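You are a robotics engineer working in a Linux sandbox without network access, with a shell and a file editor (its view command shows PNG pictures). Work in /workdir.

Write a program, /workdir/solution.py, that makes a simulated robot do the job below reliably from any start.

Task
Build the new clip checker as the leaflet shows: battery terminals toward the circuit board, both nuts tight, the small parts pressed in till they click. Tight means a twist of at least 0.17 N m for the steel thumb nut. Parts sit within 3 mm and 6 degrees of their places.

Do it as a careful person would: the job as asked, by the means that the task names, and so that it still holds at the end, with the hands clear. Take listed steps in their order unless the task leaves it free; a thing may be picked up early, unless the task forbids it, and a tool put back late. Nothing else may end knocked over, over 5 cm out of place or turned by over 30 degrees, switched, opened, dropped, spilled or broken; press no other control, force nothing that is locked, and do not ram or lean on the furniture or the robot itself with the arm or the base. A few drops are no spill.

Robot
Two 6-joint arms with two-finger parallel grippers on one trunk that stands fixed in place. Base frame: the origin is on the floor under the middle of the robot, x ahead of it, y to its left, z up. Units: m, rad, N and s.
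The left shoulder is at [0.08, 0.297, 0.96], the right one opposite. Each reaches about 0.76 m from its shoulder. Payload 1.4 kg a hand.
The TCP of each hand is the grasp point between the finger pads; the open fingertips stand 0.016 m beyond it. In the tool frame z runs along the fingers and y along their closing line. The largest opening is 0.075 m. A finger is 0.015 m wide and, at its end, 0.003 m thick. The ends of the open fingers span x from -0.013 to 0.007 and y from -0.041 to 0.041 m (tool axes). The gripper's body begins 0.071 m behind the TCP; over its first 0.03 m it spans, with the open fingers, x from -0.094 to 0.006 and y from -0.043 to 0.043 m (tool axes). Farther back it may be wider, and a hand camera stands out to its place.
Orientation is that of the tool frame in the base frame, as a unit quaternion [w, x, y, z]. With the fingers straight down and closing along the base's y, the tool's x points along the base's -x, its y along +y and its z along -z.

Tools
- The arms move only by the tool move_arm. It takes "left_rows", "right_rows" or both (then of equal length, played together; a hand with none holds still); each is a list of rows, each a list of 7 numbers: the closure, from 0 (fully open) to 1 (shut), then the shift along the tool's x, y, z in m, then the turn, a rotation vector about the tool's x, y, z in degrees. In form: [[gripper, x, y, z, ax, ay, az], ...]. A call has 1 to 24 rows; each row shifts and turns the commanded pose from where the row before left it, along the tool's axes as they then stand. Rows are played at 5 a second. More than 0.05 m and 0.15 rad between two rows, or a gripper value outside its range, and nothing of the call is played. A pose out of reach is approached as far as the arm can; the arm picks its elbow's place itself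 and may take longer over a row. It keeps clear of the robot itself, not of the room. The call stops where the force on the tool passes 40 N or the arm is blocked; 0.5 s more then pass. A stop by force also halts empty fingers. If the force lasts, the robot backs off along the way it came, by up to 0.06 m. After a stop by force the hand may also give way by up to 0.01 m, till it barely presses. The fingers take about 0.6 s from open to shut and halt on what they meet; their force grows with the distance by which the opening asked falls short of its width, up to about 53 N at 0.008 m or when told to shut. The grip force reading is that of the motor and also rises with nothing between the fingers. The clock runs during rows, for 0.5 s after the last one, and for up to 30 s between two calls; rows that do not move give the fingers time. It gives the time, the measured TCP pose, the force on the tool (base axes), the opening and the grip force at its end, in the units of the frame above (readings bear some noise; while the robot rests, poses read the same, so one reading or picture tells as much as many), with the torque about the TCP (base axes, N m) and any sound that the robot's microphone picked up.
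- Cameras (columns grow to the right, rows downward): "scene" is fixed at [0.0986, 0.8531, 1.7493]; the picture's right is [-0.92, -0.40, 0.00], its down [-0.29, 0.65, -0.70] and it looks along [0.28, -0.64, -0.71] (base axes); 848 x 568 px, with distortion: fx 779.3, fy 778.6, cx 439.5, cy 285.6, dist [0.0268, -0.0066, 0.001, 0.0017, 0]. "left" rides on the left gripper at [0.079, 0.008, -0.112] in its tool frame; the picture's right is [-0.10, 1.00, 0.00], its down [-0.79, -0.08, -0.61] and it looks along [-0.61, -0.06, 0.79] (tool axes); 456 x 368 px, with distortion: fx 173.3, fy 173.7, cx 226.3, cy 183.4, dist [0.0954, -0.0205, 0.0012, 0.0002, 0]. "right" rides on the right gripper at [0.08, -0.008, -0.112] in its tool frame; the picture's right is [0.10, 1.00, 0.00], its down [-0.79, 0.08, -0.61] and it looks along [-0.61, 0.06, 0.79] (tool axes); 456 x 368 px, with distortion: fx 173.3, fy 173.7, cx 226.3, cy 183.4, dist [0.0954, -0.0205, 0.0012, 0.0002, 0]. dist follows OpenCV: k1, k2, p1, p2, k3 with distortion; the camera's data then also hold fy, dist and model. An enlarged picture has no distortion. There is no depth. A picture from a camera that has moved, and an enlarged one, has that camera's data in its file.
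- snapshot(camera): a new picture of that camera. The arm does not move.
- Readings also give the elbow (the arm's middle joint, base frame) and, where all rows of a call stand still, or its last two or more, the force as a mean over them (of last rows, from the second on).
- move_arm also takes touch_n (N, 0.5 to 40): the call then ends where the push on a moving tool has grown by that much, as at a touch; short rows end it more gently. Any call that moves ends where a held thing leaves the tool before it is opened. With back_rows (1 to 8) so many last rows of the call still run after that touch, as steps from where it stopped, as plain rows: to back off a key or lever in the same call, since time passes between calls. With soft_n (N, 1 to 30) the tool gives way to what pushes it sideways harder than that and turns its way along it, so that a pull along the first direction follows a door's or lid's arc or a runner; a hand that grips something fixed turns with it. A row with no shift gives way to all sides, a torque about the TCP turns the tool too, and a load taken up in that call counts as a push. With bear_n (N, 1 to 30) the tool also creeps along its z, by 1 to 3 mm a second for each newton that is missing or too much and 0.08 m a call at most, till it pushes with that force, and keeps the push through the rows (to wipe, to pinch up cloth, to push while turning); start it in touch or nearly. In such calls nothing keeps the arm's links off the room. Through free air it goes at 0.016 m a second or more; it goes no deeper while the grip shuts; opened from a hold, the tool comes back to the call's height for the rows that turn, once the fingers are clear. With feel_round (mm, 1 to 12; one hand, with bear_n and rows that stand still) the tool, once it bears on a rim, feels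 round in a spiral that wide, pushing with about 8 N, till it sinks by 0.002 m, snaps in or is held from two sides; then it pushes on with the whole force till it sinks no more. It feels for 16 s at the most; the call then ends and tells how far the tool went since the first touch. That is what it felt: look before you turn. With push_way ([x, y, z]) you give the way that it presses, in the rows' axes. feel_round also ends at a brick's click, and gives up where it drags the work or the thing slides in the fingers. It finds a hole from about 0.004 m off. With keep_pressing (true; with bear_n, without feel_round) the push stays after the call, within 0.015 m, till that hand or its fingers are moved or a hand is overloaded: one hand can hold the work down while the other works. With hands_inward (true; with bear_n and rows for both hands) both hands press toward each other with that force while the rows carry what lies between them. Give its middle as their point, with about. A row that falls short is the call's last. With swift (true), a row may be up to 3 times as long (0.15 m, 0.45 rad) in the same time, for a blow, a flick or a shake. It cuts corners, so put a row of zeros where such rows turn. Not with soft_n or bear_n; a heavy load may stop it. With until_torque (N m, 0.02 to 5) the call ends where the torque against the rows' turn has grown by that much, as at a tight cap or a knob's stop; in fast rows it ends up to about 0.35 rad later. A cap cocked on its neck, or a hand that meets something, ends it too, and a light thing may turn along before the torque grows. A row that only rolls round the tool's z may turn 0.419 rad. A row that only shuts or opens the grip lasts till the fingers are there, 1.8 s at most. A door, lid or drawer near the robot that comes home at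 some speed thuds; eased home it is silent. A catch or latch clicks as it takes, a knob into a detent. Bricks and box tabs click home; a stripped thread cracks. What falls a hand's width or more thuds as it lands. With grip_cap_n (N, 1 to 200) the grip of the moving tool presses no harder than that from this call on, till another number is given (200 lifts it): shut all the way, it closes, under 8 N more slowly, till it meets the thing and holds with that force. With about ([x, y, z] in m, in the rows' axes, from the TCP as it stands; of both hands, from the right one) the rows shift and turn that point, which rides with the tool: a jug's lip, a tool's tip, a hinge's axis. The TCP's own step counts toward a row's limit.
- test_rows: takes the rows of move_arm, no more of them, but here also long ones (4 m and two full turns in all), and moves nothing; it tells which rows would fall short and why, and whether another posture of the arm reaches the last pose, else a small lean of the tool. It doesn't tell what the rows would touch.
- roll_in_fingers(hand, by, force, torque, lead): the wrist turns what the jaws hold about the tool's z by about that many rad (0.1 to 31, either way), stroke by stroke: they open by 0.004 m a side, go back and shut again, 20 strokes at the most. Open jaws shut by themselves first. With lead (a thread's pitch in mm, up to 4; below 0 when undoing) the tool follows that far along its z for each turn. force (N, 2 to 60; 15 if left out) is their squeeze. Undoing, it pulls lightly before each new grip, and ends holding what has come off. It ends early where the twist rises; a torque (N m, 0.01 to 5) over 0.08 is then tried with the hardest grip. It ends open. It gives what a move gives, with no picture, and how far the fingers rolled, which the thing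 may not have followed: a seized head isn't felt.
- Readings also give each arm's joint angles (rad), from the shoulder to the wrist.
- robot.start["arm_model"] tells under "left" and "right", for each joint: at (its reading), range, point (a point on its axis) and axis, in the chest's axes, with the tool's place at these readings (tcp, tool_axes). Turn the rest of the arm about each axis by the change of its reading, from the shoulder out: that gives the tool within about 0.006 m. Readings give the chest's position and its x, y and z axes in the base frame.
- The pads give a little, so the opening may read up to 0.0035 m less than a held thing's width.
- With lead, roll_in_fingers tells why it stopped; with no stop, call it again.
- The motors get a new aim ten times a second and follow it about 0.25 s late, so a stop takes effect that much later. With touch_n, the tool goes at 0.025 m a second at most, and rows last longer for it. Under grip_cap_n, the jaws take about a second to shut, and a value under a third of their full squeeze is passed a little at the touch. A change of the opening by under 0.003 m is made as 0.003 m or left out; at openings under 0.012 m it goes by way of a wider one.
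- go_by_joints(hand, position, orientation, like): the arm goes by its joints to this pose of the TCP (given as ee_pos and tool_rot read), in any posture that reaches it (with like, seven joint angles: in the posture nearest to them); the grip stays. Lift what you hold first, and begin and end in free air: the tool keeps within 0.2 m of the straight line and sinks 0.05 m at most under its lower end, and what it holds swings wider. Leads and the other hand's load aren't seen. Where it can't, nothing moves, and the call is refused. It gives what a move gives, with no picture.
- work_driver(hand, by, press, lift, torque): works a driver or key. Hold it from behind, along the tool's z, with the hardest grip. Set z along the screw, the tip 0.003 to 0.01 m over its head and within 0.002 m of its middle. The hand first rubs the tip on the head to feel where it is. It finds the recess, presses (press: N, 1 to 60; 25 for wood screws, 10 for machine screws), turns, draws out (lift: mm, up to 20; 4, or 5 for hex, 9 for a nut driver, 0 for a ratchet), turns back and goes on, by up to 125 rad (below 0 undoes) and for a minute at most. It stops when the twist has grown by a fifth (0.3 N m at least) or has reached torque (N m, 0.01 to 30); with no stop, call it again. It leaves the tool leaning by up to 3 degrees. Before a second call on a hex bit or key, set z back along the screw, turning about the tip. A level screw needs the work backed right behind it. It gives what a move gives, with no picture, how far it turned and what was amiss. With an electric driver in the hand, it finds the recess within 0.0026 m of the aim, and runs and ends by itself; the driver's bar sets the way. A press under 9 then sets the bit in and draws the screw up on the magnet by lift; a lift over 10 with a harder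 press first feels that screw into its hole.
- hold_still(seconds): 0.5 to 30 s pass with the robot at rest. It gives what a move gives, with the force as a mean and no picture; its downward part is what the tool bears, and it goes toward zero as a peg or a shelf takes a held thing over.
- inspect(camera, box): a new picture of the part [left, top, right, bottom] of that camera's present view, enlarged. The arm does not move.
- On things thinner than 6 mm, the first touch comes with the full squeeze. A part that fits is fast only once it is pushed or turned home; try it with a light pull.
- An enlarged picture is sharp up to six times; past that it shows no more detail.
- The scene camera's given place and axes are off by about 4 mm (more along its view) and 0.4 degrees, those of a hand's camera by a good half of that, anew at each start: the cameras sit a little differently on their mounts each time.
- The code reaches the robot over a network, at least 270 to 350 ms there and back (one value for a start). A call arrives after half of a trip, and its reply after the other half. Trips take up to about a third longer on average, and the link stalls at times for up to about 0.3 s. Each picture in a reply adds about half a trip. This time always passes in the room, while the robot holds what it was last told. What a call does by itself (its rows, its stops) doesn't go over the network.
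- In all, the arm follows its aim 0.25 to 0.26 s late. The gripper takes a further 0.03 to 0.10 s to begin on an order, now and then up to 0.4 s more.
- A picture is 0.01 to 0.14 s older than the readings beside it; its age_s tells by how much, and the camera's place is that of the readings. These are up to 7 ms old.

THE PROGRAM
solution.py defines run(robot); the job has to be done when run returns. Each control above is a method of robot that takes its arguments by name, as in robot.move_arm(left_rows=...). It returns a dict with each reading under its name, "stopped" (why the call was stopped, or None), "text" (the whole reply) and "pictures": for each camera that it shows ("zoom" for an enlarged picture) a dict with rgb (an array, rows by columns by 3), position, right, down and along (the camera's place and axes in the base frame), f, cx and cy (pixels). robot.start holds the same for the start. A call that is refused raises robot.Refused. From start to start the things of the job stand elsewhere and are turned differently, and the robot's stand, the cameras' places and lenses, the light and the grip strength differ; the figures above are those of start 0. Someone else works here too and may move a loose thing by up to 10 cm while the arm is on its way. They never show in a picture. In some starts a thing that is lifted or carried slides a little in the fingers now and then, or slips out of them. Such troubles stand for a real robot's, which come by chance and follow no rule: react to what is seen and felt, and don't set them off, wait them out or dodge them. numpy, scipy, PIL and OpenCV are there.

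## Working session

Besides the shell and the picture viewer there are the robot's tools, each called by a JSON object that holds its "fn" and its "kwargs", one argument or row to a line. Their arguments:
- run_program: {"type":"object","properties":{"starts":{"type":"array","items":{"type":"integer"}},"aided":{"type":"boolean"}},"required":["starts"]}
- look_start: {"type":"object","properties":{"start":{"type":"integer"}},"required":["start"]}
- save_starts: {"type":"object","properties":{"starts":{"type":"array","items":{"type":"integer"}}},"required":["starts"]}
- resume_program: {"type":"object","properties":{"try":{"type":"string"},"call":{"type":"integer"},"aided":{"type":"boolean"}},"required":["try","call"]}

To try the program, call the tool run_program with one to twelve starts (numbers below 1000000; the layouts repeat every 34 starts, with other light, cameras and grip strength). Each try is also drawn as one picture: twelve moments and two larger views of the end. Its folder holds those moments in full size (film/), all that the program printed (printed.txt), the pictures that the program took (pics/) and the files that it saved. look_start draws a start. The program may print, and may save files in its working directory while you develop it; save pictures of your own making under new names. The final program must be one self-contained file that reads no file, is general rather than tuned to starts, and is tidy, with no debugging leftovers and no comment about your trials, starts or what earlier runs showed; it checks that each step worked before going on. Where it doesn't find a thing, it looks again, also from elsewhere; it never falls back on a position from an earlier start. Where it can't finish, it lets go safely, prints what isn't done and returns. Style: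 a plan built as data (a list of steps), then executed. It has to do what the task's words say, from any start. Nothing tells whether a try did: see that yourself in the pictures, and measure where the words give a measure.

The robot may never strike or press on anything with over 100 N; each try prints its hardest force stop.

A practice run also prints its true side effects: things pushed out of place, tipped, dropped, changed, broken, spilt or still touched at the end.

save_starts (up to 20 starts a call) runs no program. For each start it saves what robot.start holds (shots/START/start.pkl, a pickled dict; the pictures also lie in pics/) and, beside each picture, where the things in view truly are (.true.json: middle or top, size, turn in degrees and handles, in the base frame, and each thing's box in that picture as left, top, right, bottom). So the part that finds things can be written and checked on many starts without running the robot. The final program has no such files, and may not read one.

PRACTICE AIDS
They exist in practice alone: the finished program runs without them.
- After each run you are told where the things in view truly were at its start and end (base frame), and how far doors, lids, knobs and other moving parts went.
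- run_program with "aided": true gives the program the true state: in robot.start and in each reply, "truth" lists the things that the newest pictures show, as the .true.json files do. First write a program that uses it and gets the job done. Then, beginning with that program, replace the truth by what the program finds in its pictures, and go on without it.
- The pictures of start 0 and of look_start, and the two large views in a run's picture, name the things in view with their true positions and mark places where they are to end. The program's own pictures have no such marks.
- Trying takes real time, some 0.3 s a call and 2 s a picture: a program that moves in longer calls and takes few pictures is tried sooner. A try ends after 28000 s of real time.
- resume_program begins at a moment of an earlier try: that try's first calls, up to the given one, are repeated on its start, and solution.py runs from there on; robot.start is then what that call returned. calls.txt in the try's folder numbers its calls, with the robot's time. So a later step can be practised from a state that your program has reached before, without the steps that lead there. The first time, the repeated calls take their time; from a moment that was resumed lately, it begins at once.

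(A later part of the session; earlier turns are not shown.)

```bash
cd /workdir/dev; cat src/b_* src/c_*
```

```text
# ---------------------------------------------------------------- Shapes (all sizes in mm)

def turned(profile, x=0, y=0, z=0, sides=24):
    """Rings of a round body from (radius, height) pairs, listed from below outward and up."""
    a = np.arange(sides) * 2 * np.pi / sides
    return MM * np.array([np.c_[x + r * np.cos(a), y + r * np.sin(a), z + h + 0 * a] for r, h in profile])


def boxed(length, width, profile, x=0, y=0, z=0):
    """Rings of a box from (inset, height) pairs; an inset of None closes the face."""
    corners = np.array([[1, 1], [-1, 1], [-1, -1], [1, -1]])
    halves = [(0, 0) if inset is None else (length / 2 - inset, width / 2 - inset) for inset, _ in profile]
    return MM * np.array([np.c_[corners * half + (x, y), [z + h] * 4] for half, (_, h) in zip(halves, profile)])


def round_socket(outer, inner, floor, top, x, y):
    return turned([(outer, floor), (outer, top), (inner + 0.9, top), (inner, top - 1), (inner, floor)], x, y)


def box_socket(length, width, wall, floor, top, x, y, chamfer=0.9):
    profile = [(0, floor), (0, top), (wall - chamfer, top), (wall, top - 1.1 * chamfer), (wall, floor)]
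    return boxed(length, width, profile, x, y)


def block(length, width, height, foot, top=0.0, x=0):
    """A box about its middle, with chamfers at its foot and its top."""
    profile = [(None, 0), (foot, 0), (0, foot), (0, height - top)] + [(top, height)] * (top > 0) + [(None, height)]
    return boxed(length, width, profile, x, z=-height / 2)


class Shape:
    """A body made of lofted rings, as faces that hide things and edges that can be seen."""

    def __init__(self, *lofts):
        self.lofts, quads, normals, edges = lofts, [], [], []
        for rings in lofts:
            after = np.roll(rings, -1, 1)
            quad = np.stack([rings[:-1], after[:-1], after[1:], rings[1:]], 2)
            n = unit(np.cross(quad[:, :, 2] - quad[:, :, 0], quad[:, :, 3] - quad[:, :, 1]))
            border = np.zeros(rings.shape[:2] + (1,))
            border[[0, -1]] = 1
            edges.append(np.concatenate([rings, after, np.r_[n[:1], n], np.r_[n, n[-1:]], border], 2))
            edges.append(np.concatenate([rings[:-1], rings[1:], n, np.roll(n, 1, 1), 0 * border[1:]], 2))
            quads.append(quad.reshape(-1, 4, 3))
            normals.append(n.reshape(-1, 3))
        self.quads, self.normals = np.concatenate(quads), np.concatenate(normals)
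        e = np.concatenate([edge.reshape(-1, 13) for edge in edges])
        bend = np.where(e[:, 12] > 0, 0, np.sum(e[:, 6:9] * e[:, 9:12], 1))
        keep = (norm(e[:, 3:6] - e[:, :3], axis=1) > 1e-5) & (bend < 0.9999)
        self.ends, self.sides = e[keep, :6].reshape(-1, 2, 3), e[keep, 6:12].reshape(-1, 2, 3)
        self.sharp = bend[keep] < 0.8
        self.points = np.unique(self.quads.reshape(-1, 3).round(6), axis=0)
        self.low, self.high = self.points.min(0), self.points.max(0)
        self.radius = float(norm(self.points, axis=1).max())

    def joined(self, other, T):
        """This body and another one, which stands at T in its frame, as one."""
        return Shape(*self.lofts, *[move(T, rings) for rings in other.lofts])

    @cached_property
    def bulk(self):
        """Points that stand for the whole body in tests for room."""
        x, y = (np.linspace(a, b, int((b - a) / (9 * MM)) + 2) for a, b in zip(self.low[:2], self.high[:2]))
        return grid(x, y, [self.low[2], self.high[2]])

    def front_faces(self, T):
        """The faces that look toward a camera at the origin, in its axes."""
        quads, normals = move(T, self.quads), self.normals @ T[:3, :3].T
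        keep = (np.sum(normals * quads[:, 0], 1) < 0) & (quads[:, :, 2].min(1) > 4 * MM)
        return quads[keep], normals[keep]


STUD = [(6, 4), (6, 38), (3, 38), (3, 53), (2, 54), (0, 54)]
PEG = [(5.5, 4), (5.5, 10), (3, 10), (3, 16), (1.6, 19), (0, 19)]
STANDOFF = [(5.5, 4), (5.5, 10), (0, 10)]
CASE = Shape(boxed(160, 120, [(0, 0), (0, 38), (3, 38), (3, 4), (None, 4)]),
             box_socket(55.5, 35.8, 2.05, 4, 7, -35, 26, 1.35), box_socket(54, 31.7, 2.05, 4, 7, -35, -26, 1.35),
             turned(PEG, 15, 36), turned(PEG, 43, -36), turned(STANDOFF, 51, 36), turned(STANDOFF, 11, -36),
             turned(STUD, -70, 12), turned(STUD, 70, 12))
BOARD = Shape(boxed(56, 88, [(None, 0), (0, 0), (0, 2), (None, 2)]),
              turned([(3.4, 2), (3.4, 0)], -16, 36), turned([(3.4, 2), (3.4, 0)], 12, -36),
              boxed(14.8, 21.8, [(0, 2), (0, 18.6), (None, 18.6)], -13.6, 0),
              box_socket(19.8, 23.8, 1.95, 2, 7, 14, 21), round_socket(11.5, 8.45, 2, 7, 14, -14.1))
PANEL = Shape(boxed(160, 120, [(None, 0), (0, 0), (0, 3.5), (None, 3.5)]),
              *[turned([(3.55, 3.5), (3.55, 0)], x, 12) for x in (-70, 70)],
              box_socket(37.8, 35.7, 3.45, 3.5, 14.6, -25, 18), box_socket(28.75, 21.65, 2.9, 3.5, 8.6, -35, -37),
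              *[round_socket(10.4, 7.45, 3.5, 8.6, 22, y) for y in (40, 12, -16)],
              round_socket(12.45, 9.45, 3.5, 8.6, 19, -43))
BATTERY = Shape(block(46, 26, 17, 0.85, 0.85, x=-1.5),
                *[turned([(3.1, 21.5), (3.1, 24.5), (0, 24.5)], y, sides=16)[..., [2, 0, 1]] for y in (-6.3, 6.3)])
GOLD_BAND = grid([10, 21.5], [-13, 13], [-7.5, 7.5]) * MM
BALLAST = Shape(block(50, 30, 16, 0.8, 0.8))
RELAY = Shape(block(15, 19, 18, 1))
NEST = Shape(np.r_[block(30, 28, 22.6, 0.8)[:-1], boxed(11.7, 9, [(0, 11.3), (0, -1.2), (None, -1.2)])])
ROCKER_TOP = [boxed(9, 10.8, [(0, 6), (0, 6.9), (None, 6.9)], x) for x in (-4.5, 4.5)]
for half in ROCKER_TOP:
    half[1:, :, 2] += abs(half[1:, :, 0]) * 0.21
ROCKER = Shape(block(22, 15, 15, 1) - 1.5 * MM * UP, *ROCKER_TOP)
BUZZER = Shape(turned([(0, 0), (7.1, 0), (8, 1), (8, 16), (1.6, 16), (1.6, 16.2), (0, 16.2)], z=-8))
KEY = Shape(turned([(0, 0), (8, 0), (9, 1), (9, 16), (8, 17), (0, 17)], z=-8.5))
LENS = Shape(turned([(0, 0), (6.1, 0), (7, 0.9), (7, 13.8), (5.8, 16.3), (3.6, 17.4), (0, 18)], z=-9))
NUT = Shape(turned([(3.25, 0.8), (4.1, 0), (7, 0), (7, 4), (11.4, 4), (12.2, 5), (12.2, 13), (11.4, 14), (3.25, 14),
                    (3.25, 0.8)], z=-7))

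# A finger's cross-sections in the tool frame: z, back x, front x, inner y and outer y from the pad.
FINGER = np.array([[-62, -94, 8, 3.3, 27.5], [-48, -64, 7.7, 2.6, 21.8], [-33, -46.5, 7.4, 1.9, 15.7],
                   [-11, -28.2, 7, 0.75, 7.4], [16, -5.5, 6.5, 0.15, 3]])
FINGERTIP, WIDEST = 16 * MM, 75 * MM


def fingers(opening):
    lofts = []
    for side in (-1, 1):
        rings = [boxed(front - back, outer - inner, [(0, z)], (front + back) / 2,
                       side * (opening / MM + inner + outer) / 2)[0] for z, back, front, inner, outer in FINGER]
        lofts.append(np.array(rings + [np.tile(rings[-1].mean(0), (4, 1))]))
    return Shape(*lofts)


@lru_cache(None)
def hand_points(opening):
    """Points on the fingers' ends, and on the rest of the hand with its camera, for an opening in whole mm."""
    def section(z, count):
        back, front, inner, outer = (np.interp(z, FINGER[:, 0], column) for column in FINGER.T[1:])
        y = opening / 2 + np.array([inner, outer])
        return grid(np.linspace(back, front, count), np.r_[y, -y], [z])

    ends = [section(z, 5 + (16 - z) // 4) for z in (16, 13, 10, 6, 2, -3, -8, -14)]
    rest = [section(z, 9) for z in (-22, -30, -38, -46, -54, -62)]
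    rest.append(grid(np.linspace(-94, 6, 10), np.linspace(-1, 1, 9) * max(43, opening / 2 + 28), [-66, -90]))
    rest.append(grid([68, 84, 100], [-22, -8, 8, 22], [-98, -130]))
    rest.append(grid([-90, -74, -44, -14, 14, 40], [-28, 0, 28], [-112]))
    return np.concatenate(ends) * MM, np.concatenate(rest) * MM
# ---------------------------------------------------------------- Fitting shapes to pictures

def covered(points, faces):
    """Which points (camera axes) lie behind one of the faces."""
    quads, normals = (np.concatenate(part) for part in zip(*faces))
    ray, flat = points[:, :2] / points[:, 2:], quads[..., :2] / quads[..., 2:]
    low, high = flat.min(1), flat.max(1)
    i, j = np.nonzero((ray[:, :1] > low[:, 0]) & (ray[:, :1] < high[:, 0])
                      & (ray[:, 1:] > low[:, 1]) & (ray[:, 1:] < high[:, 1]))
    side, rel = np.roll(flat, -1, 1)[j] - flat[j], ray[i, None] - flat[j]
    inside = (side[..., 0] * rel[..., 1] - side[..., 1] * rel[..., 0] <= 1e-14).all(1)
    behind = np.sum(normals[j] * (points[i] - quads[j, 0]), 1) < -0.1 * MM
    return np.bincount(i[inside & behind], minlength=len(points)) > 0


class Picture:
    """An undistorted picture with its camera's pose and its colour gradients."""

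    def __init__(self, rgb, f, centre, camera, white):
        self.rgb, self.f, self.centre, self.white = rgb, f, np.array(centre, float), white
        self.size = np.array(rgb.shape[1::-1])
        tone = cv2.GaussianBlur(np.log(rgb.astype(np.float32) + 25), (0, 0), 0.9)
        self.gx, self.gy = (cv2.Sobel(tone, cv2.CV_32F, d, 1 - d, scale=1 / 8) for d in (1, 0))
        self.noise = max(float(np.median(np.sqrt(sum(self.products()[:2]))[::4, ::4])), 0.003)
        self.maps = {}
        self.stand(camera)

    def products(self):
        return [(a * b).sum(2) for a, b in ((self.gx, self.gx), (self.gy, self.gy), (self.gx, self.gy))]

    def stand(self, camera):
        self.camera, self.view, self.screens = camera, inv(camera), []

    def hide_behind(self, things):
        """Edges behind these shapes, each with its pose, are not looked for."""
        self.screens = [shape.front_faces(self.view @ T) for shape, T in things]

    def without(self, shape, T):
        """This picture with the edges of a known shape wiped out."""
        other, keep = copy.copy(self), np.ones(self.rgb.shape, np.float32)
        col, row = self.outline(shape, T, 1)[1].round().astype(int).T
        keep[row, col] = 0
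        keep = cv2.blur(cv2.erode(keep, np.ones((5, 5))), (3, 3))
        other.gx, other.gy, other.maps = self.gx * keep, self.gy * keep, {}
        return other

    def pixels(self, local):
        return local[..., :2] / local[..., 2:] * self.f + self.centre

    def project(self, points):
        return self.pixels(move(self.view, points))

    def scale(self, point):
        """Pixels per metre at a point."""
        return self.f / max(move(self.view, point)[2], 0.05)

    def on_level(self, pixel, z):
        ray = self.camera[:3, :3] @ np.r_[(pixel - self.centre) / self.f, 1]
        return self.camera[:3, 3] + ray * (z - self.camera[2, 3]) / ray[2]

    def shows(self, point, border):
        """Whether a point is in plain view, with a border (m) round it."""
        local, rim = move(self.view, point), border * self.scale(point)
        px = self.pixels(local)
        return (local[2] > 0 and (px > rim).all() and (px < self.size - rim).all()
                and not (self.screens and covered(local[None], self.screens)[0]))

    def colour(self, points, percentile=50):
        """The colour within the outline of these points."""
        mask = np.zeros(self.rgb.shape[:2], np.uint8)
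        cv2.fillConvexPoly(mask, cv2.convexHull(self.project(points).astype(np.int32)), 1)
        return np.percentile(self.rgb[mask > 0], percentile, axis=0) if mask.any() else self.white

    @cached_property
    def spots(self):
        """Points over the bench where edges of several directions come together: things may lie there."""
        scale = self.scale(self.on_level(self.size / 2, MAT))
        xx, yy, xy = self.products()
        weight = (xx + yy) / (xx + yy + (3 * self.noise) ** 2) ** 2
        xx, yy, xy = (cv2.GaussianBlur(layer * weight, (0, 0), 5.5 * MM * scale) for layer in (xx, yy, xy))
        corner = ((xx + yy) / 2 - np.hypot((xx - yy) / 2, xy)) * scale
        rows, cols = np.nonzero((corner == cv2.dilate(corner, np.ones((13, 13)))) & (corner > 120))
        return [self.on_level(np.array(px), MAT + 5 * MM) for px in zip(cols, rows)]

    def outline(self, shape, T, spacing):
        """Points along the visible edges of a shape: in its own frame, as pixels, and their normals."""
        M = self.view @ T
        ends = move(M, shape.ends)
        front = np.einsum('eki,ei->ek', shape.sides @ M[:3, :3].T, ends[:, 0] + ends[:, 1]) < 0
        use = np.nonzero(np.where(shape.sharp, front[:, 0] | front[:, 1], front[:, 0] != front[:, 1])
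                         & (ends[:, :, 2].min(1) > 0.01))[0]
        flat = self.pixels(ends[use])
        along = flat[:, 1] - flat[:, 0]
        stops = np.r_[0, np.cumsum(np.minimum(norm(along, axis=1), 2000))]
        at = np.arange(spacing / 2, stops[-1], spacing)
        k = np.searchsorted(stops, at) - 1
        t = ((at - stops[k]) / (stops[k + 1] - stops[k]))[:, None]
        own = shape.ends[use[k], 0] * (1 - t) + shape.ends[use[k], 1] * t
        local = move(M, own)
        px = self.pixels(local)
        keep = np.nonzero(((px > 3) & (px < self.size - 4)).all(1))[0]
        keep = keep[~covered(local[keep], [shape.front_faces(M)] + self.screens)]
        return own[keep], px[keep], unit(along[k[keep]])[:, ::-1] * (1, -1)

    def strength(self, across, lengthwise):
        g = np.maximum(across - 0.7 * lengthwise, 0) ** 2
        return g / (g + (2.5 * self.noise) ** 2)

    def edges_near(self, px, normal, reach):
        """Offsets and strengths of the picture's edges along each normal."""
        steps = np.arange(-reach - 1, reach + 2)
        tangent = normal[:, ::-1] * (1, -1)
        gx = gy = 0
        for aside in (-1.5, 0, 1.5):
            at = (px[:, None] + steps[:, None] * normal[:, None] + aside * tangent[:, None]).astype(np.float32)
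            gx, gy = (g + cv2.remap(src, at, None, cv2.INTER_LINEAR) / 3 for g, src in ((gx, self.gx), (gy, self.gy)))
        nx, ny = normal.T[:, :, None, None].astype(np.float32)
        across, lengthwise = norm(gx * nx + gy * ny, axis=2), norm(gx * ny - gy * nx, axis=2)
        a, b, c = across[:, :-2], across[:, 1:-1], across[:, 2:]
        value = self.strength(b, lengthwise[:, 1:-1]) * ((b >= a) & (b > c)) * (0.6 + 0.4 * b / (b + 15 * self.noise))
        place = steps[1:-1] + np.clip((c - a) / np.maximum(4 * b - 2 * a - 2 * c, 1e-9), -0.5, 0.5)
        best = np.argsort(-value, 1)[:, :min(5, reach + 1)]
        return np.take_along_axis(place, best, 1), np.take_along_axis(value, best, 1)

    @cached_property
    def directed_edges(self):
        """Edge strength in each of eight directions, from 0 to 255."""
        xx, yy, xy = self.products()
        angle = np.arange(8, dtype=np.float32)[:, None, None] * np.pi / 8
        c, s = np.cos(angle), np.sin(angle)
        across = np.maximum(xx * c * c + 2 * xy * c * s + yy * s * s, 0)
        value = self.strength(np.sqrt(across), 2.2 * np.sqrt(np.maximum(xx + yy - across, 0)))
        return [(255 * cv2.blur(layer, (3, 3))).astype(np.uint8) for layer in value]

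    def slide(self, shape, T, reach, cell):
        """Slides a shape's outline by up to reach (m), in cells of so many pixels: the best worth and pose."""
        scale = self.scale(T[:3, 3])
        n = int(reach * scale / cell / 2) * 2 + 2
        if (cell, n) not in self.maps:
            maps = [cv2.blur(cv2.dilate(layer, np.ones((cell + 1 | 1,) * 2)), (cell | 1,) * 2)[::cell, ::cell]
                    for layer in self.directed_edges]
            maps = [m - 0.5 * cv2.blur(m, (15, 15)) - 0.15 for m in np.float32(maps) / 255]
            maps = np.pad(maps, ((0, 0), (n, n + 1), (n, n + 1)))
            self.maps = {(cell, n): np.lib.stride_tricks.sliding_window_view(maps, (2 * n + 1,) * 2, (1, 2))}
        spacing = max(cell * 1.5, shape.radius * scale / 16)
        _, px, normal = self.outline(shape, T, spacing)
        way = np.round(np.arctan2(normal[:, 1], normal[:, 0]) / np.pi * 8).astype(int) % 8
        col, row = np.round(px / cell).astype(int).T
        total = self.maps[cell, n][way, row, col].sum(0) * spacing / scale / MM
        row, col = np.unravel_index(np.argmax(total), total.shape)
        return total[row, col], pose(T[:3, :3], self.on_level(
            self.project(T[:3, 3]) + (np.array([col, row]) - n) * cell, T[2, 3]))


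@dataclass
class Fit:
    """A pose, the share of its visible edges that the pictures show, and the length of those edges in mm.

    slips tells by how many pixels each picture lies off, and strain how far the pose is from the expected one.
    """
    pose: np.ndarray
    share: float
    length: float
    slips: np.ndarray
    strain: float

    @property
    def worth(self):
        return (self.share - 0.2 - 0.006 * min(self.strain, 10)) * self.length


def refine(shape, T, pictures, spread, prior=None, reaches=(8, 4, 3), slack=0.01 * MM, axes=np.eye(3), slips=0.0):
    """Fits a shape's pose to the edges in pictures.

    spread is the prior's deviation along the given axes; slack is how far each camera's aim may be off.
    """
    prior = T if prior is None else prior
    scales = np.array([picture.scale(T[:3, 3]) for picture in pictures])
    both = np.kron(np.eye(2), axes)
    stiff = np.diag(np.r_[np.zeros(6), np.repeat((slack * scales) ** -2.0, 2)])
    stiff[:6, :6] = both @ np.diag(spread ** -2.0) @ both.T
    slips = slips + np.zeros((len(pictures), 2))

    def matches(reach):
        for k, picture in enumerate(pictures):
            spacing = max(2.5, min(shape.radius * scales[k], 300) / 36)
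            own, px, normal = picture.outline(shape, T, spacing)
            if len(own) > 5:
                yield k, spacing, own, px + slips[k], normal, *picture.edges_near(px + slips[k], normal, reach)

    for reach in reaches:
        found = list(matches(reach))
        for sigma, haste in zip(reach * np.array([0.5, 0.38, 0.29, 0.22]), (1.3, 1.3, 1.3, 1)):
            H, b = stiff.copy(), stiff @ np.r_[offset(T, prior), -slips.ravel()]
            for k, _, own, px, normal, places, values in found:
                lever = own @ T[:3, :3].T
                local = move(pictures[k].view, lever + T[:3, 3])
                g = np.c_[normal, -np.sum(normal * local[:, :2] / local[:, 2:], 1)] * pictures[k].f / local[:, 2:]
                g = g @ pictures[k].view[:3, :3]
                J = np.c_[g, np.cross(lever, g), np.zeros((len(g), slips.size))]
                J[:, 6 + 2 * k:8 + 2 * k] = normal
                miss = places - np.sum((pictures[k].pixels(local) + slips[k] - px) * normal, 1)[:, None]
                like = values * np.exp(-0.5 * (miss / sigma) ** 2)
                weight = like / (like.sum(1, keepdims=True) + 0.12) / (4 * sigma ** 2)
                H += J.T @ (J * weight.sum(1)[:, None])
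                b += J.T @ np.sum(weight * miss, 1)
            step = haste * np.linalg.solve(H, b)
            T, slips = nudge(T, step[:6]), slips + step[6:].reshape(-1, 2)
    seen = length = 0.0
    for k, spacing, own, _, _, places, values in matches(3):
        piece = spacing / scales[k] / MM / len(pictures)
        seen += (values * np.exp(-0.5 * (places / 1.1) ** 2)).max(1).sum() * piece
        length += len(own) * piece
    return Fit(T, seen / max(length, 1e-9), length, slips, offset(T, prior) @ stiff[:6, :6] @ offset(T, prior))


def best_of(fits):
    return max(fits, key=lambda fit: fit.worth)


def polish(shape, fit, pictures, spread, jolt, tries, prior=None, **options):
    """Fits again from jolted poses, to get out of a match with the wrong one of two near edges."""
    prior = fit.pose if prior is None else prior
    axes = np.kron(np.eye(2), options.get('axes', np.eye(3)))
    for x in np.random.default_rng(0).normal(size=(tries, 6)) * jolt:
        start = nudge(fit.pose, axes @ x)
        fit = best_of([fit, refine(shape, start, pictures, spread, prior, slips=fit.slips, **options)])
    return fit


def locate(shape, guesses, pictures, reach, spread, keep, **options):
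    """Slides each guessed pose over the pictures and refines the most promising ones. Gives the best fit."""
    first = pictures[0]
    cell = int(np.clip(round(first.scale(guesses[0][:3, 3]) * (0.7 * MM + shape.radius * 0.025)), 2, 5))
    leaders = sorted((first.slide(shape, T, reach, cell) for T in guesses), key=lambda slid: -slid[0])
    starts = []
    for worth, T in leaders[:keep * len(pictures)]:
        slips = [(0, 0)]
        for picture in pictures[1:]:
            more, there = picture.slide(shape, T, 6 * MM, cell)
            worth += more
            slips.append(picture.project(there[:3, 3]) - picture.project(T[:3, 3]))
        starts.append((worth, T, np.array(slips)))
    return best_of(refine(shape, T, pictures, spread, reaches=(2 * cell + 3, cell + 2, 3), slips=slips, **options)
                   for _, T, slips in sorted(starts, key=lambda start: -start[0])[:keep])
```

```bash
cd /workdir/dev; cat src/e_* src/j_* src/k_*
```

```text
# ---------------------------------------------------------------- The parts and the bench

HALF_TURN = [np.eye(3), rot(2, np.pi)]
SPINS = list(rot(2, np.arange(24) * 15 * DEG))
UPRIGHT, ON_END, ON_SIDE, UPSIDE_DOWN = np.eye(3), rot(1, np.pi / 2), rot(0, np.pi / 2), rot(1, np.pi)
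ANY_FACE, ROUND_FACES = [UPRIGHT, ON_END, ON_SIDE, UPSIDE_DOWN], [UPRIGHT, ON_END, UPSIDE_DOWN]


@dataclass(eq=False)
class Kind:
    """A sort of part: its shape and tint, the turns that leave it as it was, and the faces it can rest on.

    The tint tells how much redder and bluer than white it is, and lightest how light it may be beside white.
    The fingers take it by a box of the size grip about grip_at (mm), and stay above floor (mm) if it has one.
    plainness tells how well one picture shows its distance and tilt, from 0 to 1.
    A deceptive part looks the same upside down, but fits only the right way up.
    """
    shape: Shape
    tint: tuple
    symmetry: list
    rests: list
    grip: tuple
    grip_at: tuple = (0, 0, 0)
    floor: float = None
    squeeze: float = 45
    lightest: float = np.inf
    plainness: float = 1.0
    deceptive: bool = False

    @property
    def round(self):
        return len(self.symmetry) >= len(SPINS)

    @property
    def fingertip_gap(self):
        """How far apart the fingers are when they push the part."""
        return 0.45 * min(self.grip[:2]) * MM

    def perches(self, middle):
        """Whether a part with its middle there is too high to lie flat on the mat."""
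        return middle[2] > MAT - self.shape.low.max() + 4 * MM

    def colour_miss(self, picture, points):
        """How far the colour at some points of a picture is from this kind's, which glare may pale."""
        colour = picture.colour(points)
        level = np.log((colour + 10) / (picture.white + 10))
        miss = norm(level[::2] - level[1] - np.linspace(0.45, 1.05, 13)[:, None] * self.tint, axis=1).min()
        return miss + max(colour.mean() / picture.white.mean() - self.lightest, 0)

    def has_colour(self, pictures, T):
        return any(self.colour_miss(picture, move(T, 0.7 * self.shape.points)) < 0.14 for picture in pictures)

    @cached_property
    def look_alikes(self):
        """The turns about the part's middle that change how it lies, but hardly its outline."""
        size, middle = self.shape.high - self.shape.low, shift(*(self.shape.high + self.shape.low) / 2)
        turns = Rotation.create_group('O').as_matrix().round()
        turns = sorted((R for R in turns if abs(abs(R) @ size - size).max() < 3.5 * MM), key=lambda R: -np.trace(R))
        return middle @ pose(self.distinct(turns)) @ inv(middle)

    def distinct(self, turns):
        """Those of the turns that the part's symmetry does not make the same as an earlier one."""
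        found = {}
        for R in turns:
            alike = (R @ np.array(self.symmetry))[:, :, 2 * self.round:].round(3)
            found.setdefault(min(tuple(S.ravel()) for S in alike), R)
        return np.array(list(found.values()))

    def resembles(self, other):
        return self.tint == other.tint and abs(self.shape.radius - other.shape.radius) < 5 * MM

    def nearest(self, T, wanted):
        """Of the poses that look like T, the one that is turned least from wanted."""
        alike = T @ pose(self.symmetry)
        T = alike[np.argmax(np.sum(alike[:, :3, :3] * wanted[:3, :3], (1, 2)))]
        if self.round:
            return nudge(pose(wanted[:3, :3], T[:3, 3]), np.r_[0, 0, 0, swing(wanted[:3, 2], T[:3, 2])])
        return T

    @lru_cache(None)
    def orientations(self, step, tilts=()):
        """All distinct ways to lie on a face or tilted from it by one of the tilts, step degrees apart."""
        leans = [np.eye(3)] + [rot(axis, sign * tilt * DEG) for tilt in tilts
                               for axis, sign in ([(1, 1), (1, -1)] if self.round else grid([0, 1], [1, -1]))]
        return self.distinct(rot(2, yaw * DEG) @ lean @ rest
                             for lean, rest, yaw in itertools.product(leans, self.rests, np.arange(0, 360, step)))

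    def levelled(self, T, within):
        """The pose turned to lie flat on a face, if it is within so many degrees of that."""
        ups = np.array([rest[2] @ alike for rest in self.rests for alike in self.symmetry])
        up = ups[np.argmax(ups @ T[2, :3])]
        if self.round and abs(up[2]) < 0.5:
            up = unit(T[2, :3] * (1, 1, 0))
        turn = swing(T[:3, :3] @ up, UP)
        return nudge(T, np.r_[0, 0, 0, turn]) if norm(turn) < within * DEG else None

    def resting(self, R, place, level):
        """Poses with these orientations over a place, with their lowest point on a level."""
        return pose(R, np.r_[place[:2], level] - UP * (R[..., 2, :] @ self.shape.points.T).min(-1)[..., None])


def both_ways(symmetry):
    return symmetry + [R @ rot(0, np.pi) for R in symmetry]


GREY = (0.03, 0.0)
KINDS = {
    'panel': Kind(PANEL, GREY, [UPRIGHT], [UPRIGHT], (37.8, 35.7, 11), (-25, 18, 9), floor=5),
    'circuit board': Kind(BOARD, (-0.5, -0.42), [UPRIGHT], [UPRIGHT], (14.8, 21.8, 16.6), (-13.6, 0, 10.3),
                          floor=7.4, squeeze=30),
    'battery': Kind(BATTERY, GREY, both_ways([UPRIGHT]), [UPRIGHT, ON_SIDE], (46, 26, 17), (-1.5, 0, 0), squeeze=30),
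    'ballast': Kind(BALLAST, GREY, both_ways(HALF_TURN), [UPRIGHT, ON_SIDE], (50, 30, 16)),
    'nest': Kind(NEST, (-0.29, 0.23), HALF_TURN, ANY_FACE, (30, 28, 22.6)),
    'nut': Kind(NUT, GREY, SPINS, ROUND_FACES, (24.4, 24.4, 9), (0, 0, 2), squeeze=30),
    'rocker': Kind(ROCKER, GREY, HALF_TURN, ANY_FACE, (22, 15, 15), (0, 0, -1.5), lightest=0.6, plainness=0.4),
    'relay': Kind(RELAY, (0.62, -0.88), HALF_TURN, ANY_FACE, (15, 19, 18), plainness=0.25),
    'key top': Kind(KEY, (-0.46, 0.56), SPINS, ROUND_FACES, (18, 18, 15), plainness=0.6, deceptive=True),
    'buzzer': Kind(BUZZER, GREY, SPINS, ROUND_FACES, (16, 16, 15), (0, 0, 0.5), lightest=0.62, plainness=0.25),
    **{colour + ' lens': Kind(LENS, tint, SPINS, ROUND_FACES, (14, 14, 13), (0, 0, -1.6), plainness=0.1)
       for colour, tint in (('red', (1.2, -0.13)), ('green', (-0.96, -0.63)), ('orange', (0.37, -1.2)))},
}


@dataclass(eq=False)
class Part:
    """A loose part: its pose if that is known, where it last was and its top pointed, and the grips that failed."""
    name: str
    pose: np.ndarray = None
    last: np.ndarray = None
    top: tuple = (0, 0, 1)
    failed: list = field(default_factory=list)

    def lose(self):
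        if self.pose is not None:
            self.pose, self.last, self.top = None, self.pose[:3, 3], self.pose[:3, 2]

    def see(self, T):
        """Takes on a pose from pictures. They do not tell a deceptive part's ends apart, so these stay as they were."""
        top = self.top if self.pose is None else self.pose[:3, 2]
        self.pose = T @ pose(UPSIDE_DOWN) if self.kind.deceptive and T[:3, 2] @ top < 0 else T

    @property
    def kind(self):
        return KINDS[self.name]


def slabs(sizes):
    """Boxes that stand on the table, each from its length, width, top, x and y."""
    return Shape(*[boxed(length, width, [(0, -10), (0, top), (None, top)], x, y) for length, width, top, x, y in sizes])


# Heights of the table and of the mat that carries the case; what stands round the case, in its frame.
TABLE, MAT = 0.740, 0.7497
MAT_SIZE, MAT_MIDDLE = np.array([510, 310]), np.array([0, -45])
WORK_AREA, WIDER_AREA = np.array([[[-310, -250], [305, 188]], [[-390, -258], [385, 215]]]) * MM
CORNER_BLOCKS = slabs([(36, 13, 13, 75 * i, 66.5 * j) for i, j in grid([-1, 1], [-1, 1])]
                      + [(13, 36, 13, 86.5 * i, 55 * j) for i, j in grid([-1, 1], [-1, 1])])
MAT_SLAB = slabs([(*MAT_SIZE, 0, *MAT_MIDDLE)])
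SURROUNDINGS = slabs([(220, 220, 30, -388, -48), (170, 190, 90, -390, -48), (220, 210, 32, 386, -55)]
                     + [(620, 300, 25 * k, 40, 325 + 10 * k) for k in range(1, 14)])
SHELF_FRONT, SHELF_TOP, TALLEST_PART = 0.166, 0.862, 0.021


class Relief:
    """The height of everything on the bench, a cell to a millimetre.

    Its layers are exact, grown a little (near), grown more (wide), and high enough for a part anywhere (safe).
    """
    CORNER, CELLS = np.array([-0.2, -0.8]), np.array([1300, 1600])

    def __init__(self, things, surroundings=(), clearing=None):
        """clearing is a point round which the surroundings are known to leave the table bare."""
        self.exact = np.full(self.CELLS, TABLE, np.float32)
        self.draw(surroundings)
        if clearing is not None:
            cv2.circle(self.exact, self.cells(clearing)[::-1].tolist(), 32, TABLE, -1)
        self.draw(things)
        self.exact[:int((SHELF_FRONT - self.CORNER[0]) / MM)] = SHELF_TOP
        for shoulder in self.cells(np.array([(0.06, 0.3), (0.06, -0.3)])):
            cv2.circle(self.exact, shoulder[::-1].tolist(), 65, 1.0, -1)
        self.near, self.wide = (cv2.dilate(self.exact, cv2.getStructuringElement(cv2.MORPH_ELLIPSE, (n, n)))
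                                for n in (5, 13))
        self.safe = np.maximum(self.wide, MAT + TALLEST_PART)

    def draw(self, things):
        tops = [quad for shape, T in things for quad in move(T, shape.quads)[shape.normals @ T[2, :3] > 0.05]]
        for quad in sorted(tops, key=lambda quad: quad[:, 2].max()):
            cv2.fillConvexPoly(self.exact, self.cells(quad)[:, ::-1].astype(np.int32), float(quad[:, 2].max()))

    def cells(self, points):
        return np.clip(((points[..., :2] - self.CORNER) / MM + 0.5).astype(int), 0, self.CELLS - 1)

    def height(self, layer, points):
        cells = self.cells(points)
        return layer[cells[..., 0], cells[..., 1]]

    def gap(self, layer, T, points):
        """How far points, carried by each pose, stay above a layer."""
        points = move(T, points)
        return (points[..., 2] - self.height(layer, points)).min(-1)

    def hides(self, points, eyes):
        """Whether something stands between points and the eyes that look at them."""
        sight = points + np.linspace(0.1, 0.7, 25)[:, None, None] * (eyes - points)
        return (sight[..., 2] < self.height(self.exact, sight)).any(0)

    def room(self, arm, tools, opening, layer, tight=False):
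        """The gap under the fingers' ends, by the given layer, and under the rest of the hand, for each pose."""
        ends, rest = hand_points(round(opening / MM))
        wrists = links(arm.side, inverse(arm.side, tools))[0]
        return self.gap(layer, tools, ends), np.minimum(self.gap(self.near if tight else self.wide, tools, rest),
                                                        self.gap(self.wide, wrists, WRIST_MOTORS))


class Bench:
    """What is known of the things on the table: the loose parts, and the case with all that is built into it."""

    def __init__(self, parts):
        self.parts, self.case = parts, None
        self.assembly, self.seats = CASE, {'case': np.eye(4)}

    def build_in(self, part, seat):
        """Notes that a part now sits at this pose in the case's frame."""
        self.parts.remove(part)
        self.seats[part.name] = seat
        self.assembly = self.assembly.joined(part.kind.shape, seat)

    def things(self, without=None):
        loose = [(part.kind.shape, part.pose) for part in self.parts if part.pose is not None and part is not without]
        return [(self.assembly, self.case)] + loose

    def neighbours(self, part, point):
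        """The other loose parts that someone may have pushed to a point."""
        return [other for other in self.parts if other is not part and other.pose is not None
                and norm(other.pose[:3, 3] - point) < 0.11 + other.kind.shape.radius + part.kind.shape.radius]

    def relief(self, without=None, clearing=None):
        if without is not None and without.pose is not None:
            clearing = without.pose[:3, 3]
        return Relief(self.things(without) + [(CORNER_BLOCKS, self.case), (MAT_SLAB, self.case)],
                      [(SURROUNDINGS, self.case)], clearing)

    def over_case(self, point, border=0.0):
        return bool((abs(move(inv(self.case), point)[:2]) < CASE.high[:2] + border).all())

    def within(self, area, points):
        places = move(inv(self.case), points)[..., :2]
        return ((places > area[0]) & (places < area[1])).all(-1)

    def mat_depth(self, point):
        """How far a point lies inside the mat's rim; below zero outside it."""
        return (MAT_SIZE * MM / 2 - abs(move(inv(self.case), point)[..., :2] - MAT_MIDDLE * MM)).min(-1)

# ---------------------------------------------------------------- Fitting the parts

# How far above its place a part rests before it is fixed in each way.
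RISE = {'lay': 0.0, 'press': 1.5 * MM, 'screw': 6 * MM}
PECKS = np.array([(0, 0), (1, 0.3), (-0.7, 0.8), (-0.3, -1), (0.8, -0.9), (0, 0)]) * MM
ASIDES = np.array([(0, 0, 0), (0, 60, 0), (0, -60, 0), (-60, 0, 0), (60, 0, 30), (-40, 80, 30), (-40, -80, 30)]) * MM
NUT_TORQUE, PITCH = 0.24, 1 * MM


class Builder(Handler):
    """Carries out the steps of the plan."""

    def place_of(self, step):
        """The pose that a step's part is to have, in the case's frame."""
        return self.bench.seats[step.host] @ shift(*np.array(step.place) * MM - KINDS[step.part].shape.low[2] * UP)

    def sits(self, step, part, rise, slack=1.0):
        """Whether a part sits straight in its place, or above it by no more than rise."""
        goal = self.bench.case @ self.place_of(step)
        miss = offset(goal, part.kind.nearest(part.pose, goal))
        tilt = slack * (2.5 if step.fixing == 'lay' else 7) * DEG
        height = rise + slack * max(1.4, 0.18 * step.depth) * MM
        return norm(miss[:2]) < 2.7 * MM and miss[2] < height and norm(miss[3:]) < tilt

    def sight_case_past(self, part, grip, T, radius):
        """The case's pose as seen while the part hovers over the pose T, or beside it if it hides the case."""
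        arm, fits = grip.arm, []
        ahead = rot(2, np.arctan2(*(T @ grip.seat)[1::-1, 0]))
        for aside in ASIDES @ ahead.T:
            there = shift(*aside) @ T
            if not aside.any() or arm.leeway(shift(z=HOVER) @ there @ grip.seat) > 0.03:
                self.hover(part, grip, there)
                fits += filter(None, [self.spot_case(arm, T[:3, 3], radius, self.bench.case, part)])
            if fits and fits[-1].length > PLAIN_VIEW:
                break
        if aside.any():
            self.hover(part, grip, T)
        return best_of(fits).pose if fits else self.bench.case

    def insert(self, step, part, grip, T):
        """Lowers the held part to the pose T, anew if it lands on a rim. Gives the tool's pose there."""
        arm, seat, reach = grip.arm, inv(self.bench.case) @ T, 0.04 + 0.7 * part.kind.shape.radius
        case = first_seen = self.sight_case_past(part, grip, T, reach)
        depth, highest = step.depth * MM - RISE[step.fixing], 0
        for k, aside in enumerate(PECKS):
            arm.glide(shift(z=depth + 7 * MM) @ case @ seat @ grip.seat, 5 * MM)
            self.sight_held(part, grip)
            case = self.sight_case(arm, T[:3, 3], reach, first_seen, part)
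            tool, foot = case @ seat @ grip.seat, move(inv(grip.seat), part.kind.shape.low[2] * UP)
            arm.settle(shift(*aside, depth + 4.5 * MM) @ tool, 0.8 * MM, foot, 10)
            if norm(arm.miss(shift(*aside) @ tool, foot)[:2]) > 3 * MM:
                break
            height = arm.lower(shift(*aside) @ tool, 3 * MM, foot)
            trace('  lowered', height * 1e3, 'miss', arm.miss(tool, foot) * 1e3)  # dev
            if height < max((2.6 + 0.3 * k) * MM, 0.22 * depth, highest - depth + 1 * MM):
                return tool
            highest = max(highest, height)
        part.failed.append((arm, T @ grip.seat))
        raise Trouble(f'the {part.name} does not go into its place')

    @staticmethod
    def press(arm, tool, point, most):
        """Pushes down harder and harder, till something snaps or the tool slides off."""
        start = arm.miss(tool, point)[2]
        for force in range(8, most + 1, 4):
            if arm.snapped or start - arm.miss(tool, point)[2] > (5 + 0.35 * force) * MM:
                break
            with suppress(Trouble):
                arm.bear(force, tool, point)
            trace('    press', force, arm.miss(tool, point) * 1e3, offset(tool, arm.pose)[3:] / DEG, 'F', arm.force, 'lag', arm.ordered - arm.joints)  # dev

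    def bring(self, step, part):
        """Takes a part to its place, or to where it can be gripped better. Tells whether it snapped in."""
        goal = shift(z=RISE[step.fixing]) @ self.bench.case @ self.place_of(step)
        doubtful = step.fixing != 'lay' and self.bench.over_case(part.pose[:3, 3])
        route = Route(self.arms, self.bench, part, goal, (4, 8) if step.depth < 4 else (3,), 50 * doubtful)
        grip = route.take(1.5 * MM) or route.take(0)
        shove = grip is None and not self.bench.over_case(part.pose[:3, 3]) and route.shove()
        if shove:
            trace('SHOVE', part.name, shove[0].name, 'cost', route.cost, 'lean', np.arccos(-shove[1][0, 2, 2]) / DEG, 'way', (shove[1][-1] - shove[1][0])[:3, 3] * 1e3)  # dev
            self.shove(part, *shove)
            return False
        grip = grip or route.take(-1.5 * MM) or route.take(-3 * MM) or route.take(-4.5 * MM)
        if grip is None:
            part.lose()
            part.last = part.last if self.bench.over_case(part.last) else None
            raise Trouble(f'there is no way to bring the {part.name} to its place')
        arm = grip.arm
        trace('ROUTE', part.name, arm.name, 'cost', route.cost, route.parts, 'direct', route.aim is not None, 'lean', np.arccos(min(-grip.origin[2, 2], 1)) / DEG, 'opening', grip.opening, 'tip', move(grip.seat, FINGERTIP * UP) * 1e3)  # dev
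        arm.sounds = []
        try:
            self.pick(part, grip)
            T, final, opening = route.give(grip)
            trace('  give', final, T[:3, 3] * 1e3, 'tilt', np.arccos(min(abs(T[2, 2]), 1)) / DEG, 'lean', np.arccos(-(T @ grip.seat)[2, 2]) / DEG, 'opening', opening, 'q', arm.joints_for(T @ grip.seat))  # dev
            if not final:
                self.put_aside(part, grip, T, opening)
                if doubtful:
                    part.lose()
                return False
            tool = self.insert(step, part, grip, T)
            foot = move(inv(grip.seat), part.kind.shape.low[2] * UP)
            if step.fixing == 'press':
                arm.shut(200)
                self.press(arm, tool, foot, 20 if wrist_lever(arm, tool, foot) < 0.06 else 0)
            self.let_go(part, grip, opening)
        except Trouble:
            self.give_up_grip(part, grip)
            raise
        if step.fixing == 'press' and arm.snapped:
            return True
        self.measure(part, goal)
        return False

    def push_home(self, part, most):
        """Presses a part that stands in its socket with the fingertips. Tells whether it snapped in."""
        arm, tool, point = pushing_pose(self.arms, self.bench.relief(part), part)
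        part.failed.append((arm, tool))
        tool = self.approach(part, arm, tool, part.kind.fingertip_gap + 2 * MM, 20 * MM)
        arm.sounds = []
        with suppress(Trouble):
            arm.glide(raised(tool, 6 * MM), 5 * MM)
            arm.settle(raised(tool, 6 * MM), 1 * MM, point)
            if arm.lower(tool, 5 * MM, point) > -5 * MM:
                self.press(arm, tool, point, most)
            arm.bear(0, arm.pose, point)
        self.back_off(arm)
        if not arm.snapped:
            self.measure(part, part.pose)
        return arm.snapped

    def screw_down(self, step, part):
        """Turns a nut that sits on its stud, stroke by stroke. Tells whether it is down and tight."""
        goal = self.bench.case @ self.place_of(step)
        arm, seats = longest_stroke(self.arms, self.bench.relief(part), goal)
        turns, opening, stops = (len(seats) - 1) * STROKE_STEP / 360, NUT_WIDTH + 11 * MM, 0
        T = part.pose = shift(z=part.pose[2, 3] - goal[2, 3]) @ goal
        trace('STROKE', arm.name, turns * 360, 'lean', np.arccos(-seats[0][2, 2]) / DEG)  # dev
        self.travel(arm, arm.joints_for(raised(T @ seats[0])))
        arm.open_to(opening)
        T = pose(goal[:3, :3], self.sight_part(arm, part, T)[:3, 3])
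        arm.glide(raised(T @ seats[0], 16 * MM))
        arm.settle(raised(T @ seats[0], 16 * MM), 1.5 * MM)
        arm.glide(T @ seats[0], 4 * MM)
        for _ in range(int(7 / turns) + 4):
            arm.settle(T @ seats[0], 1.5 * MM, tries=3)
            arm.shut(200)
            if abs(arm.opening - NUT_WIDTH + 2 * MM) > 3 * MM:
                raise Trouble('the fingers miss the nut')
            path = arm.joints_for(shift(z=np.linspace(0, -turns * PITCH - 1 * MM, len(seats))) @ T @ seats)
            stops = stops + 1 if arm.twist(path[1:], NUT_TORQUE) else 0
            trace('  stroke', stops, 'miss', offset(T @ seats[-1], arm.pose) / deviation(1, 1), 'F', arm.force, 'M', arm.moment)  # dev
            arm.open_to(opening)
            if stops == 2:
                break
            arm.sweep(np.r_[[arm.ordered], path[np.argmin(norm(path - arm.joints, axis=1))::-1]])
            T = shift(z=-turns * PITCH * (not stops)) @ T
            seen = self.spot_part(arm, part, T)
            if seen is not None and norm((seen - T)[:3, 3]) < 8 * MM:
                T = shift(*(seen - T)[:3, 3] / 3) @ T
        arm.glide(raised(arm.pose))
        self.measure(part, shift(z=min(T[2, 3] - goal[2, 3], RISE['screw']) * (stops < 2)) @ goal)
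        return stops == 2 and self.sits(step, part, 1 * MM)

    def choose(self, step):
        """The loose part for a step: one that is known to lie near its place, if there is a choice."""
        goal = self.bench.case @ self.place_of(step)
        return min((part for part in self.bench.parts if part.name == step.part),
                   key=lambda part: np.inf if part.pose is None else norm((part.pose - goal)[:3, 3]))

    def carry_out(self, step):
        """Works on a step from whatever the cameras show, till its part is fixed in its place."""
        part, done, slack, tries = self.choose(step), False, 1.0, 0
        for _ in range(30):
            try:
                if part.pose is None:
                    self.find_again(part)
                if tries > 2 or not self.sits(step, part, RISE[step.fixing] * 1.3, slack):
                    slack, tries = min(slack + 0.35 * self.bench.over_case(part.pose[:3, 3]), 2), 0
                    done = self.bring(step, part)
                elif step.fixing == 'press':
                    tries += 1
                    done = self.push_home(part, 28 if tries == 1 else 36)
                    if part.kind.deceptive and not done and (tries > 2 or self.sits(step, part, -0.7 * MM)):
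                        part.pose = part.pose @ pose(UPSIDE_DOWN)
                else:
                    done = step.fixing == 'lay' or self.screw_down(step, part)
            except Trouble as trouble:
                print(f'{step.part}: {trouble}')
                trace('TROUBLE', trouble)  # dev
                self.back_off(self.active)
            if done:
                self.bench.build_in(part, self.place_of(step))
                return
        raise Hopeless(f'the {step.part} does not get fixed in its place')

    def withdraw(self):
        """Takes the hands clear of the work."""
        if self.active is not None:
            with suppress(Trouble, Hopeless):
                self.back_off(self.active)
                self.activate(None)
                for arm in self.arms:
                    arm.jump(arm.home)
# ---------------------------------------------------------------- The plan

@dataclass(frozen=True)
class Step:
    """Brings a part to a place on its host (mm: x, y and the height of its foot) and fixes it there in some way.

    depth is how far the part goes down after its foot has reached the rim or the pegs that guide it.
    """
    part: str
    host: str
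    place: tuple
    depth: float
    fixing: str


PLAN = [
    Step('battery', 'case', (-34, -26, 4), 3, 'lay'),
    Step('ballast', 'case', (-35, 26, 4), 3, 'lay'),
    Step('circuit board', 'case', (31, 0, 10), 9, 'lay'),
    Step('buzzer', 'circuit board', (14, -14.1, 2), 5, 'press'),
    Step('relay', 'circuit board', (14, 21, 2), 5, 'press'),
    Step('panel', 'case', (0, 0, 38), 16, 'lay'),
    Step('nut', 'case', (-70, 12, 41.7), 12.3, 'screw'),
    Step('nut', 'case', (70, 12, 41.7), 12.3, 'screw'),
    Step('key top', 'panel', (19, -43, 3.5), 5, 'press'),
    Step('rocker', 'panel', (-35, -37, 3.5), 5, 'press'),
    Step('nest', 'panel', (-25, 18, 3.5), 11, 'press'),
    Step('red lens', 'panel', (22, -16, 3.5), 5, 'press'),
    Step('green lens', 'panel', (22, 12, 3.5), 5, 'press'),
    Step('orange lens', 'panel', (22, 40, 3.5), 5, 'press'),
]


def run(robot):
    builder, to_do = Builder(robot, Bench([Part(step.part) for step in PLAN])), list(PLAN)
    try:
        builder.get_bearings()
        builder.survey()
        while to_do:
            builder.carry_out(to_do[0])
            to_do.pop(0)
        print('The clip checker is built.')
    except (Trouble, Hopeless) as reason:
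        print(f'Stopped, because {reason}. Not fitted: {", ".join(step.part for step in to_do)}.')
    finally:
        builder.withdraw()
```

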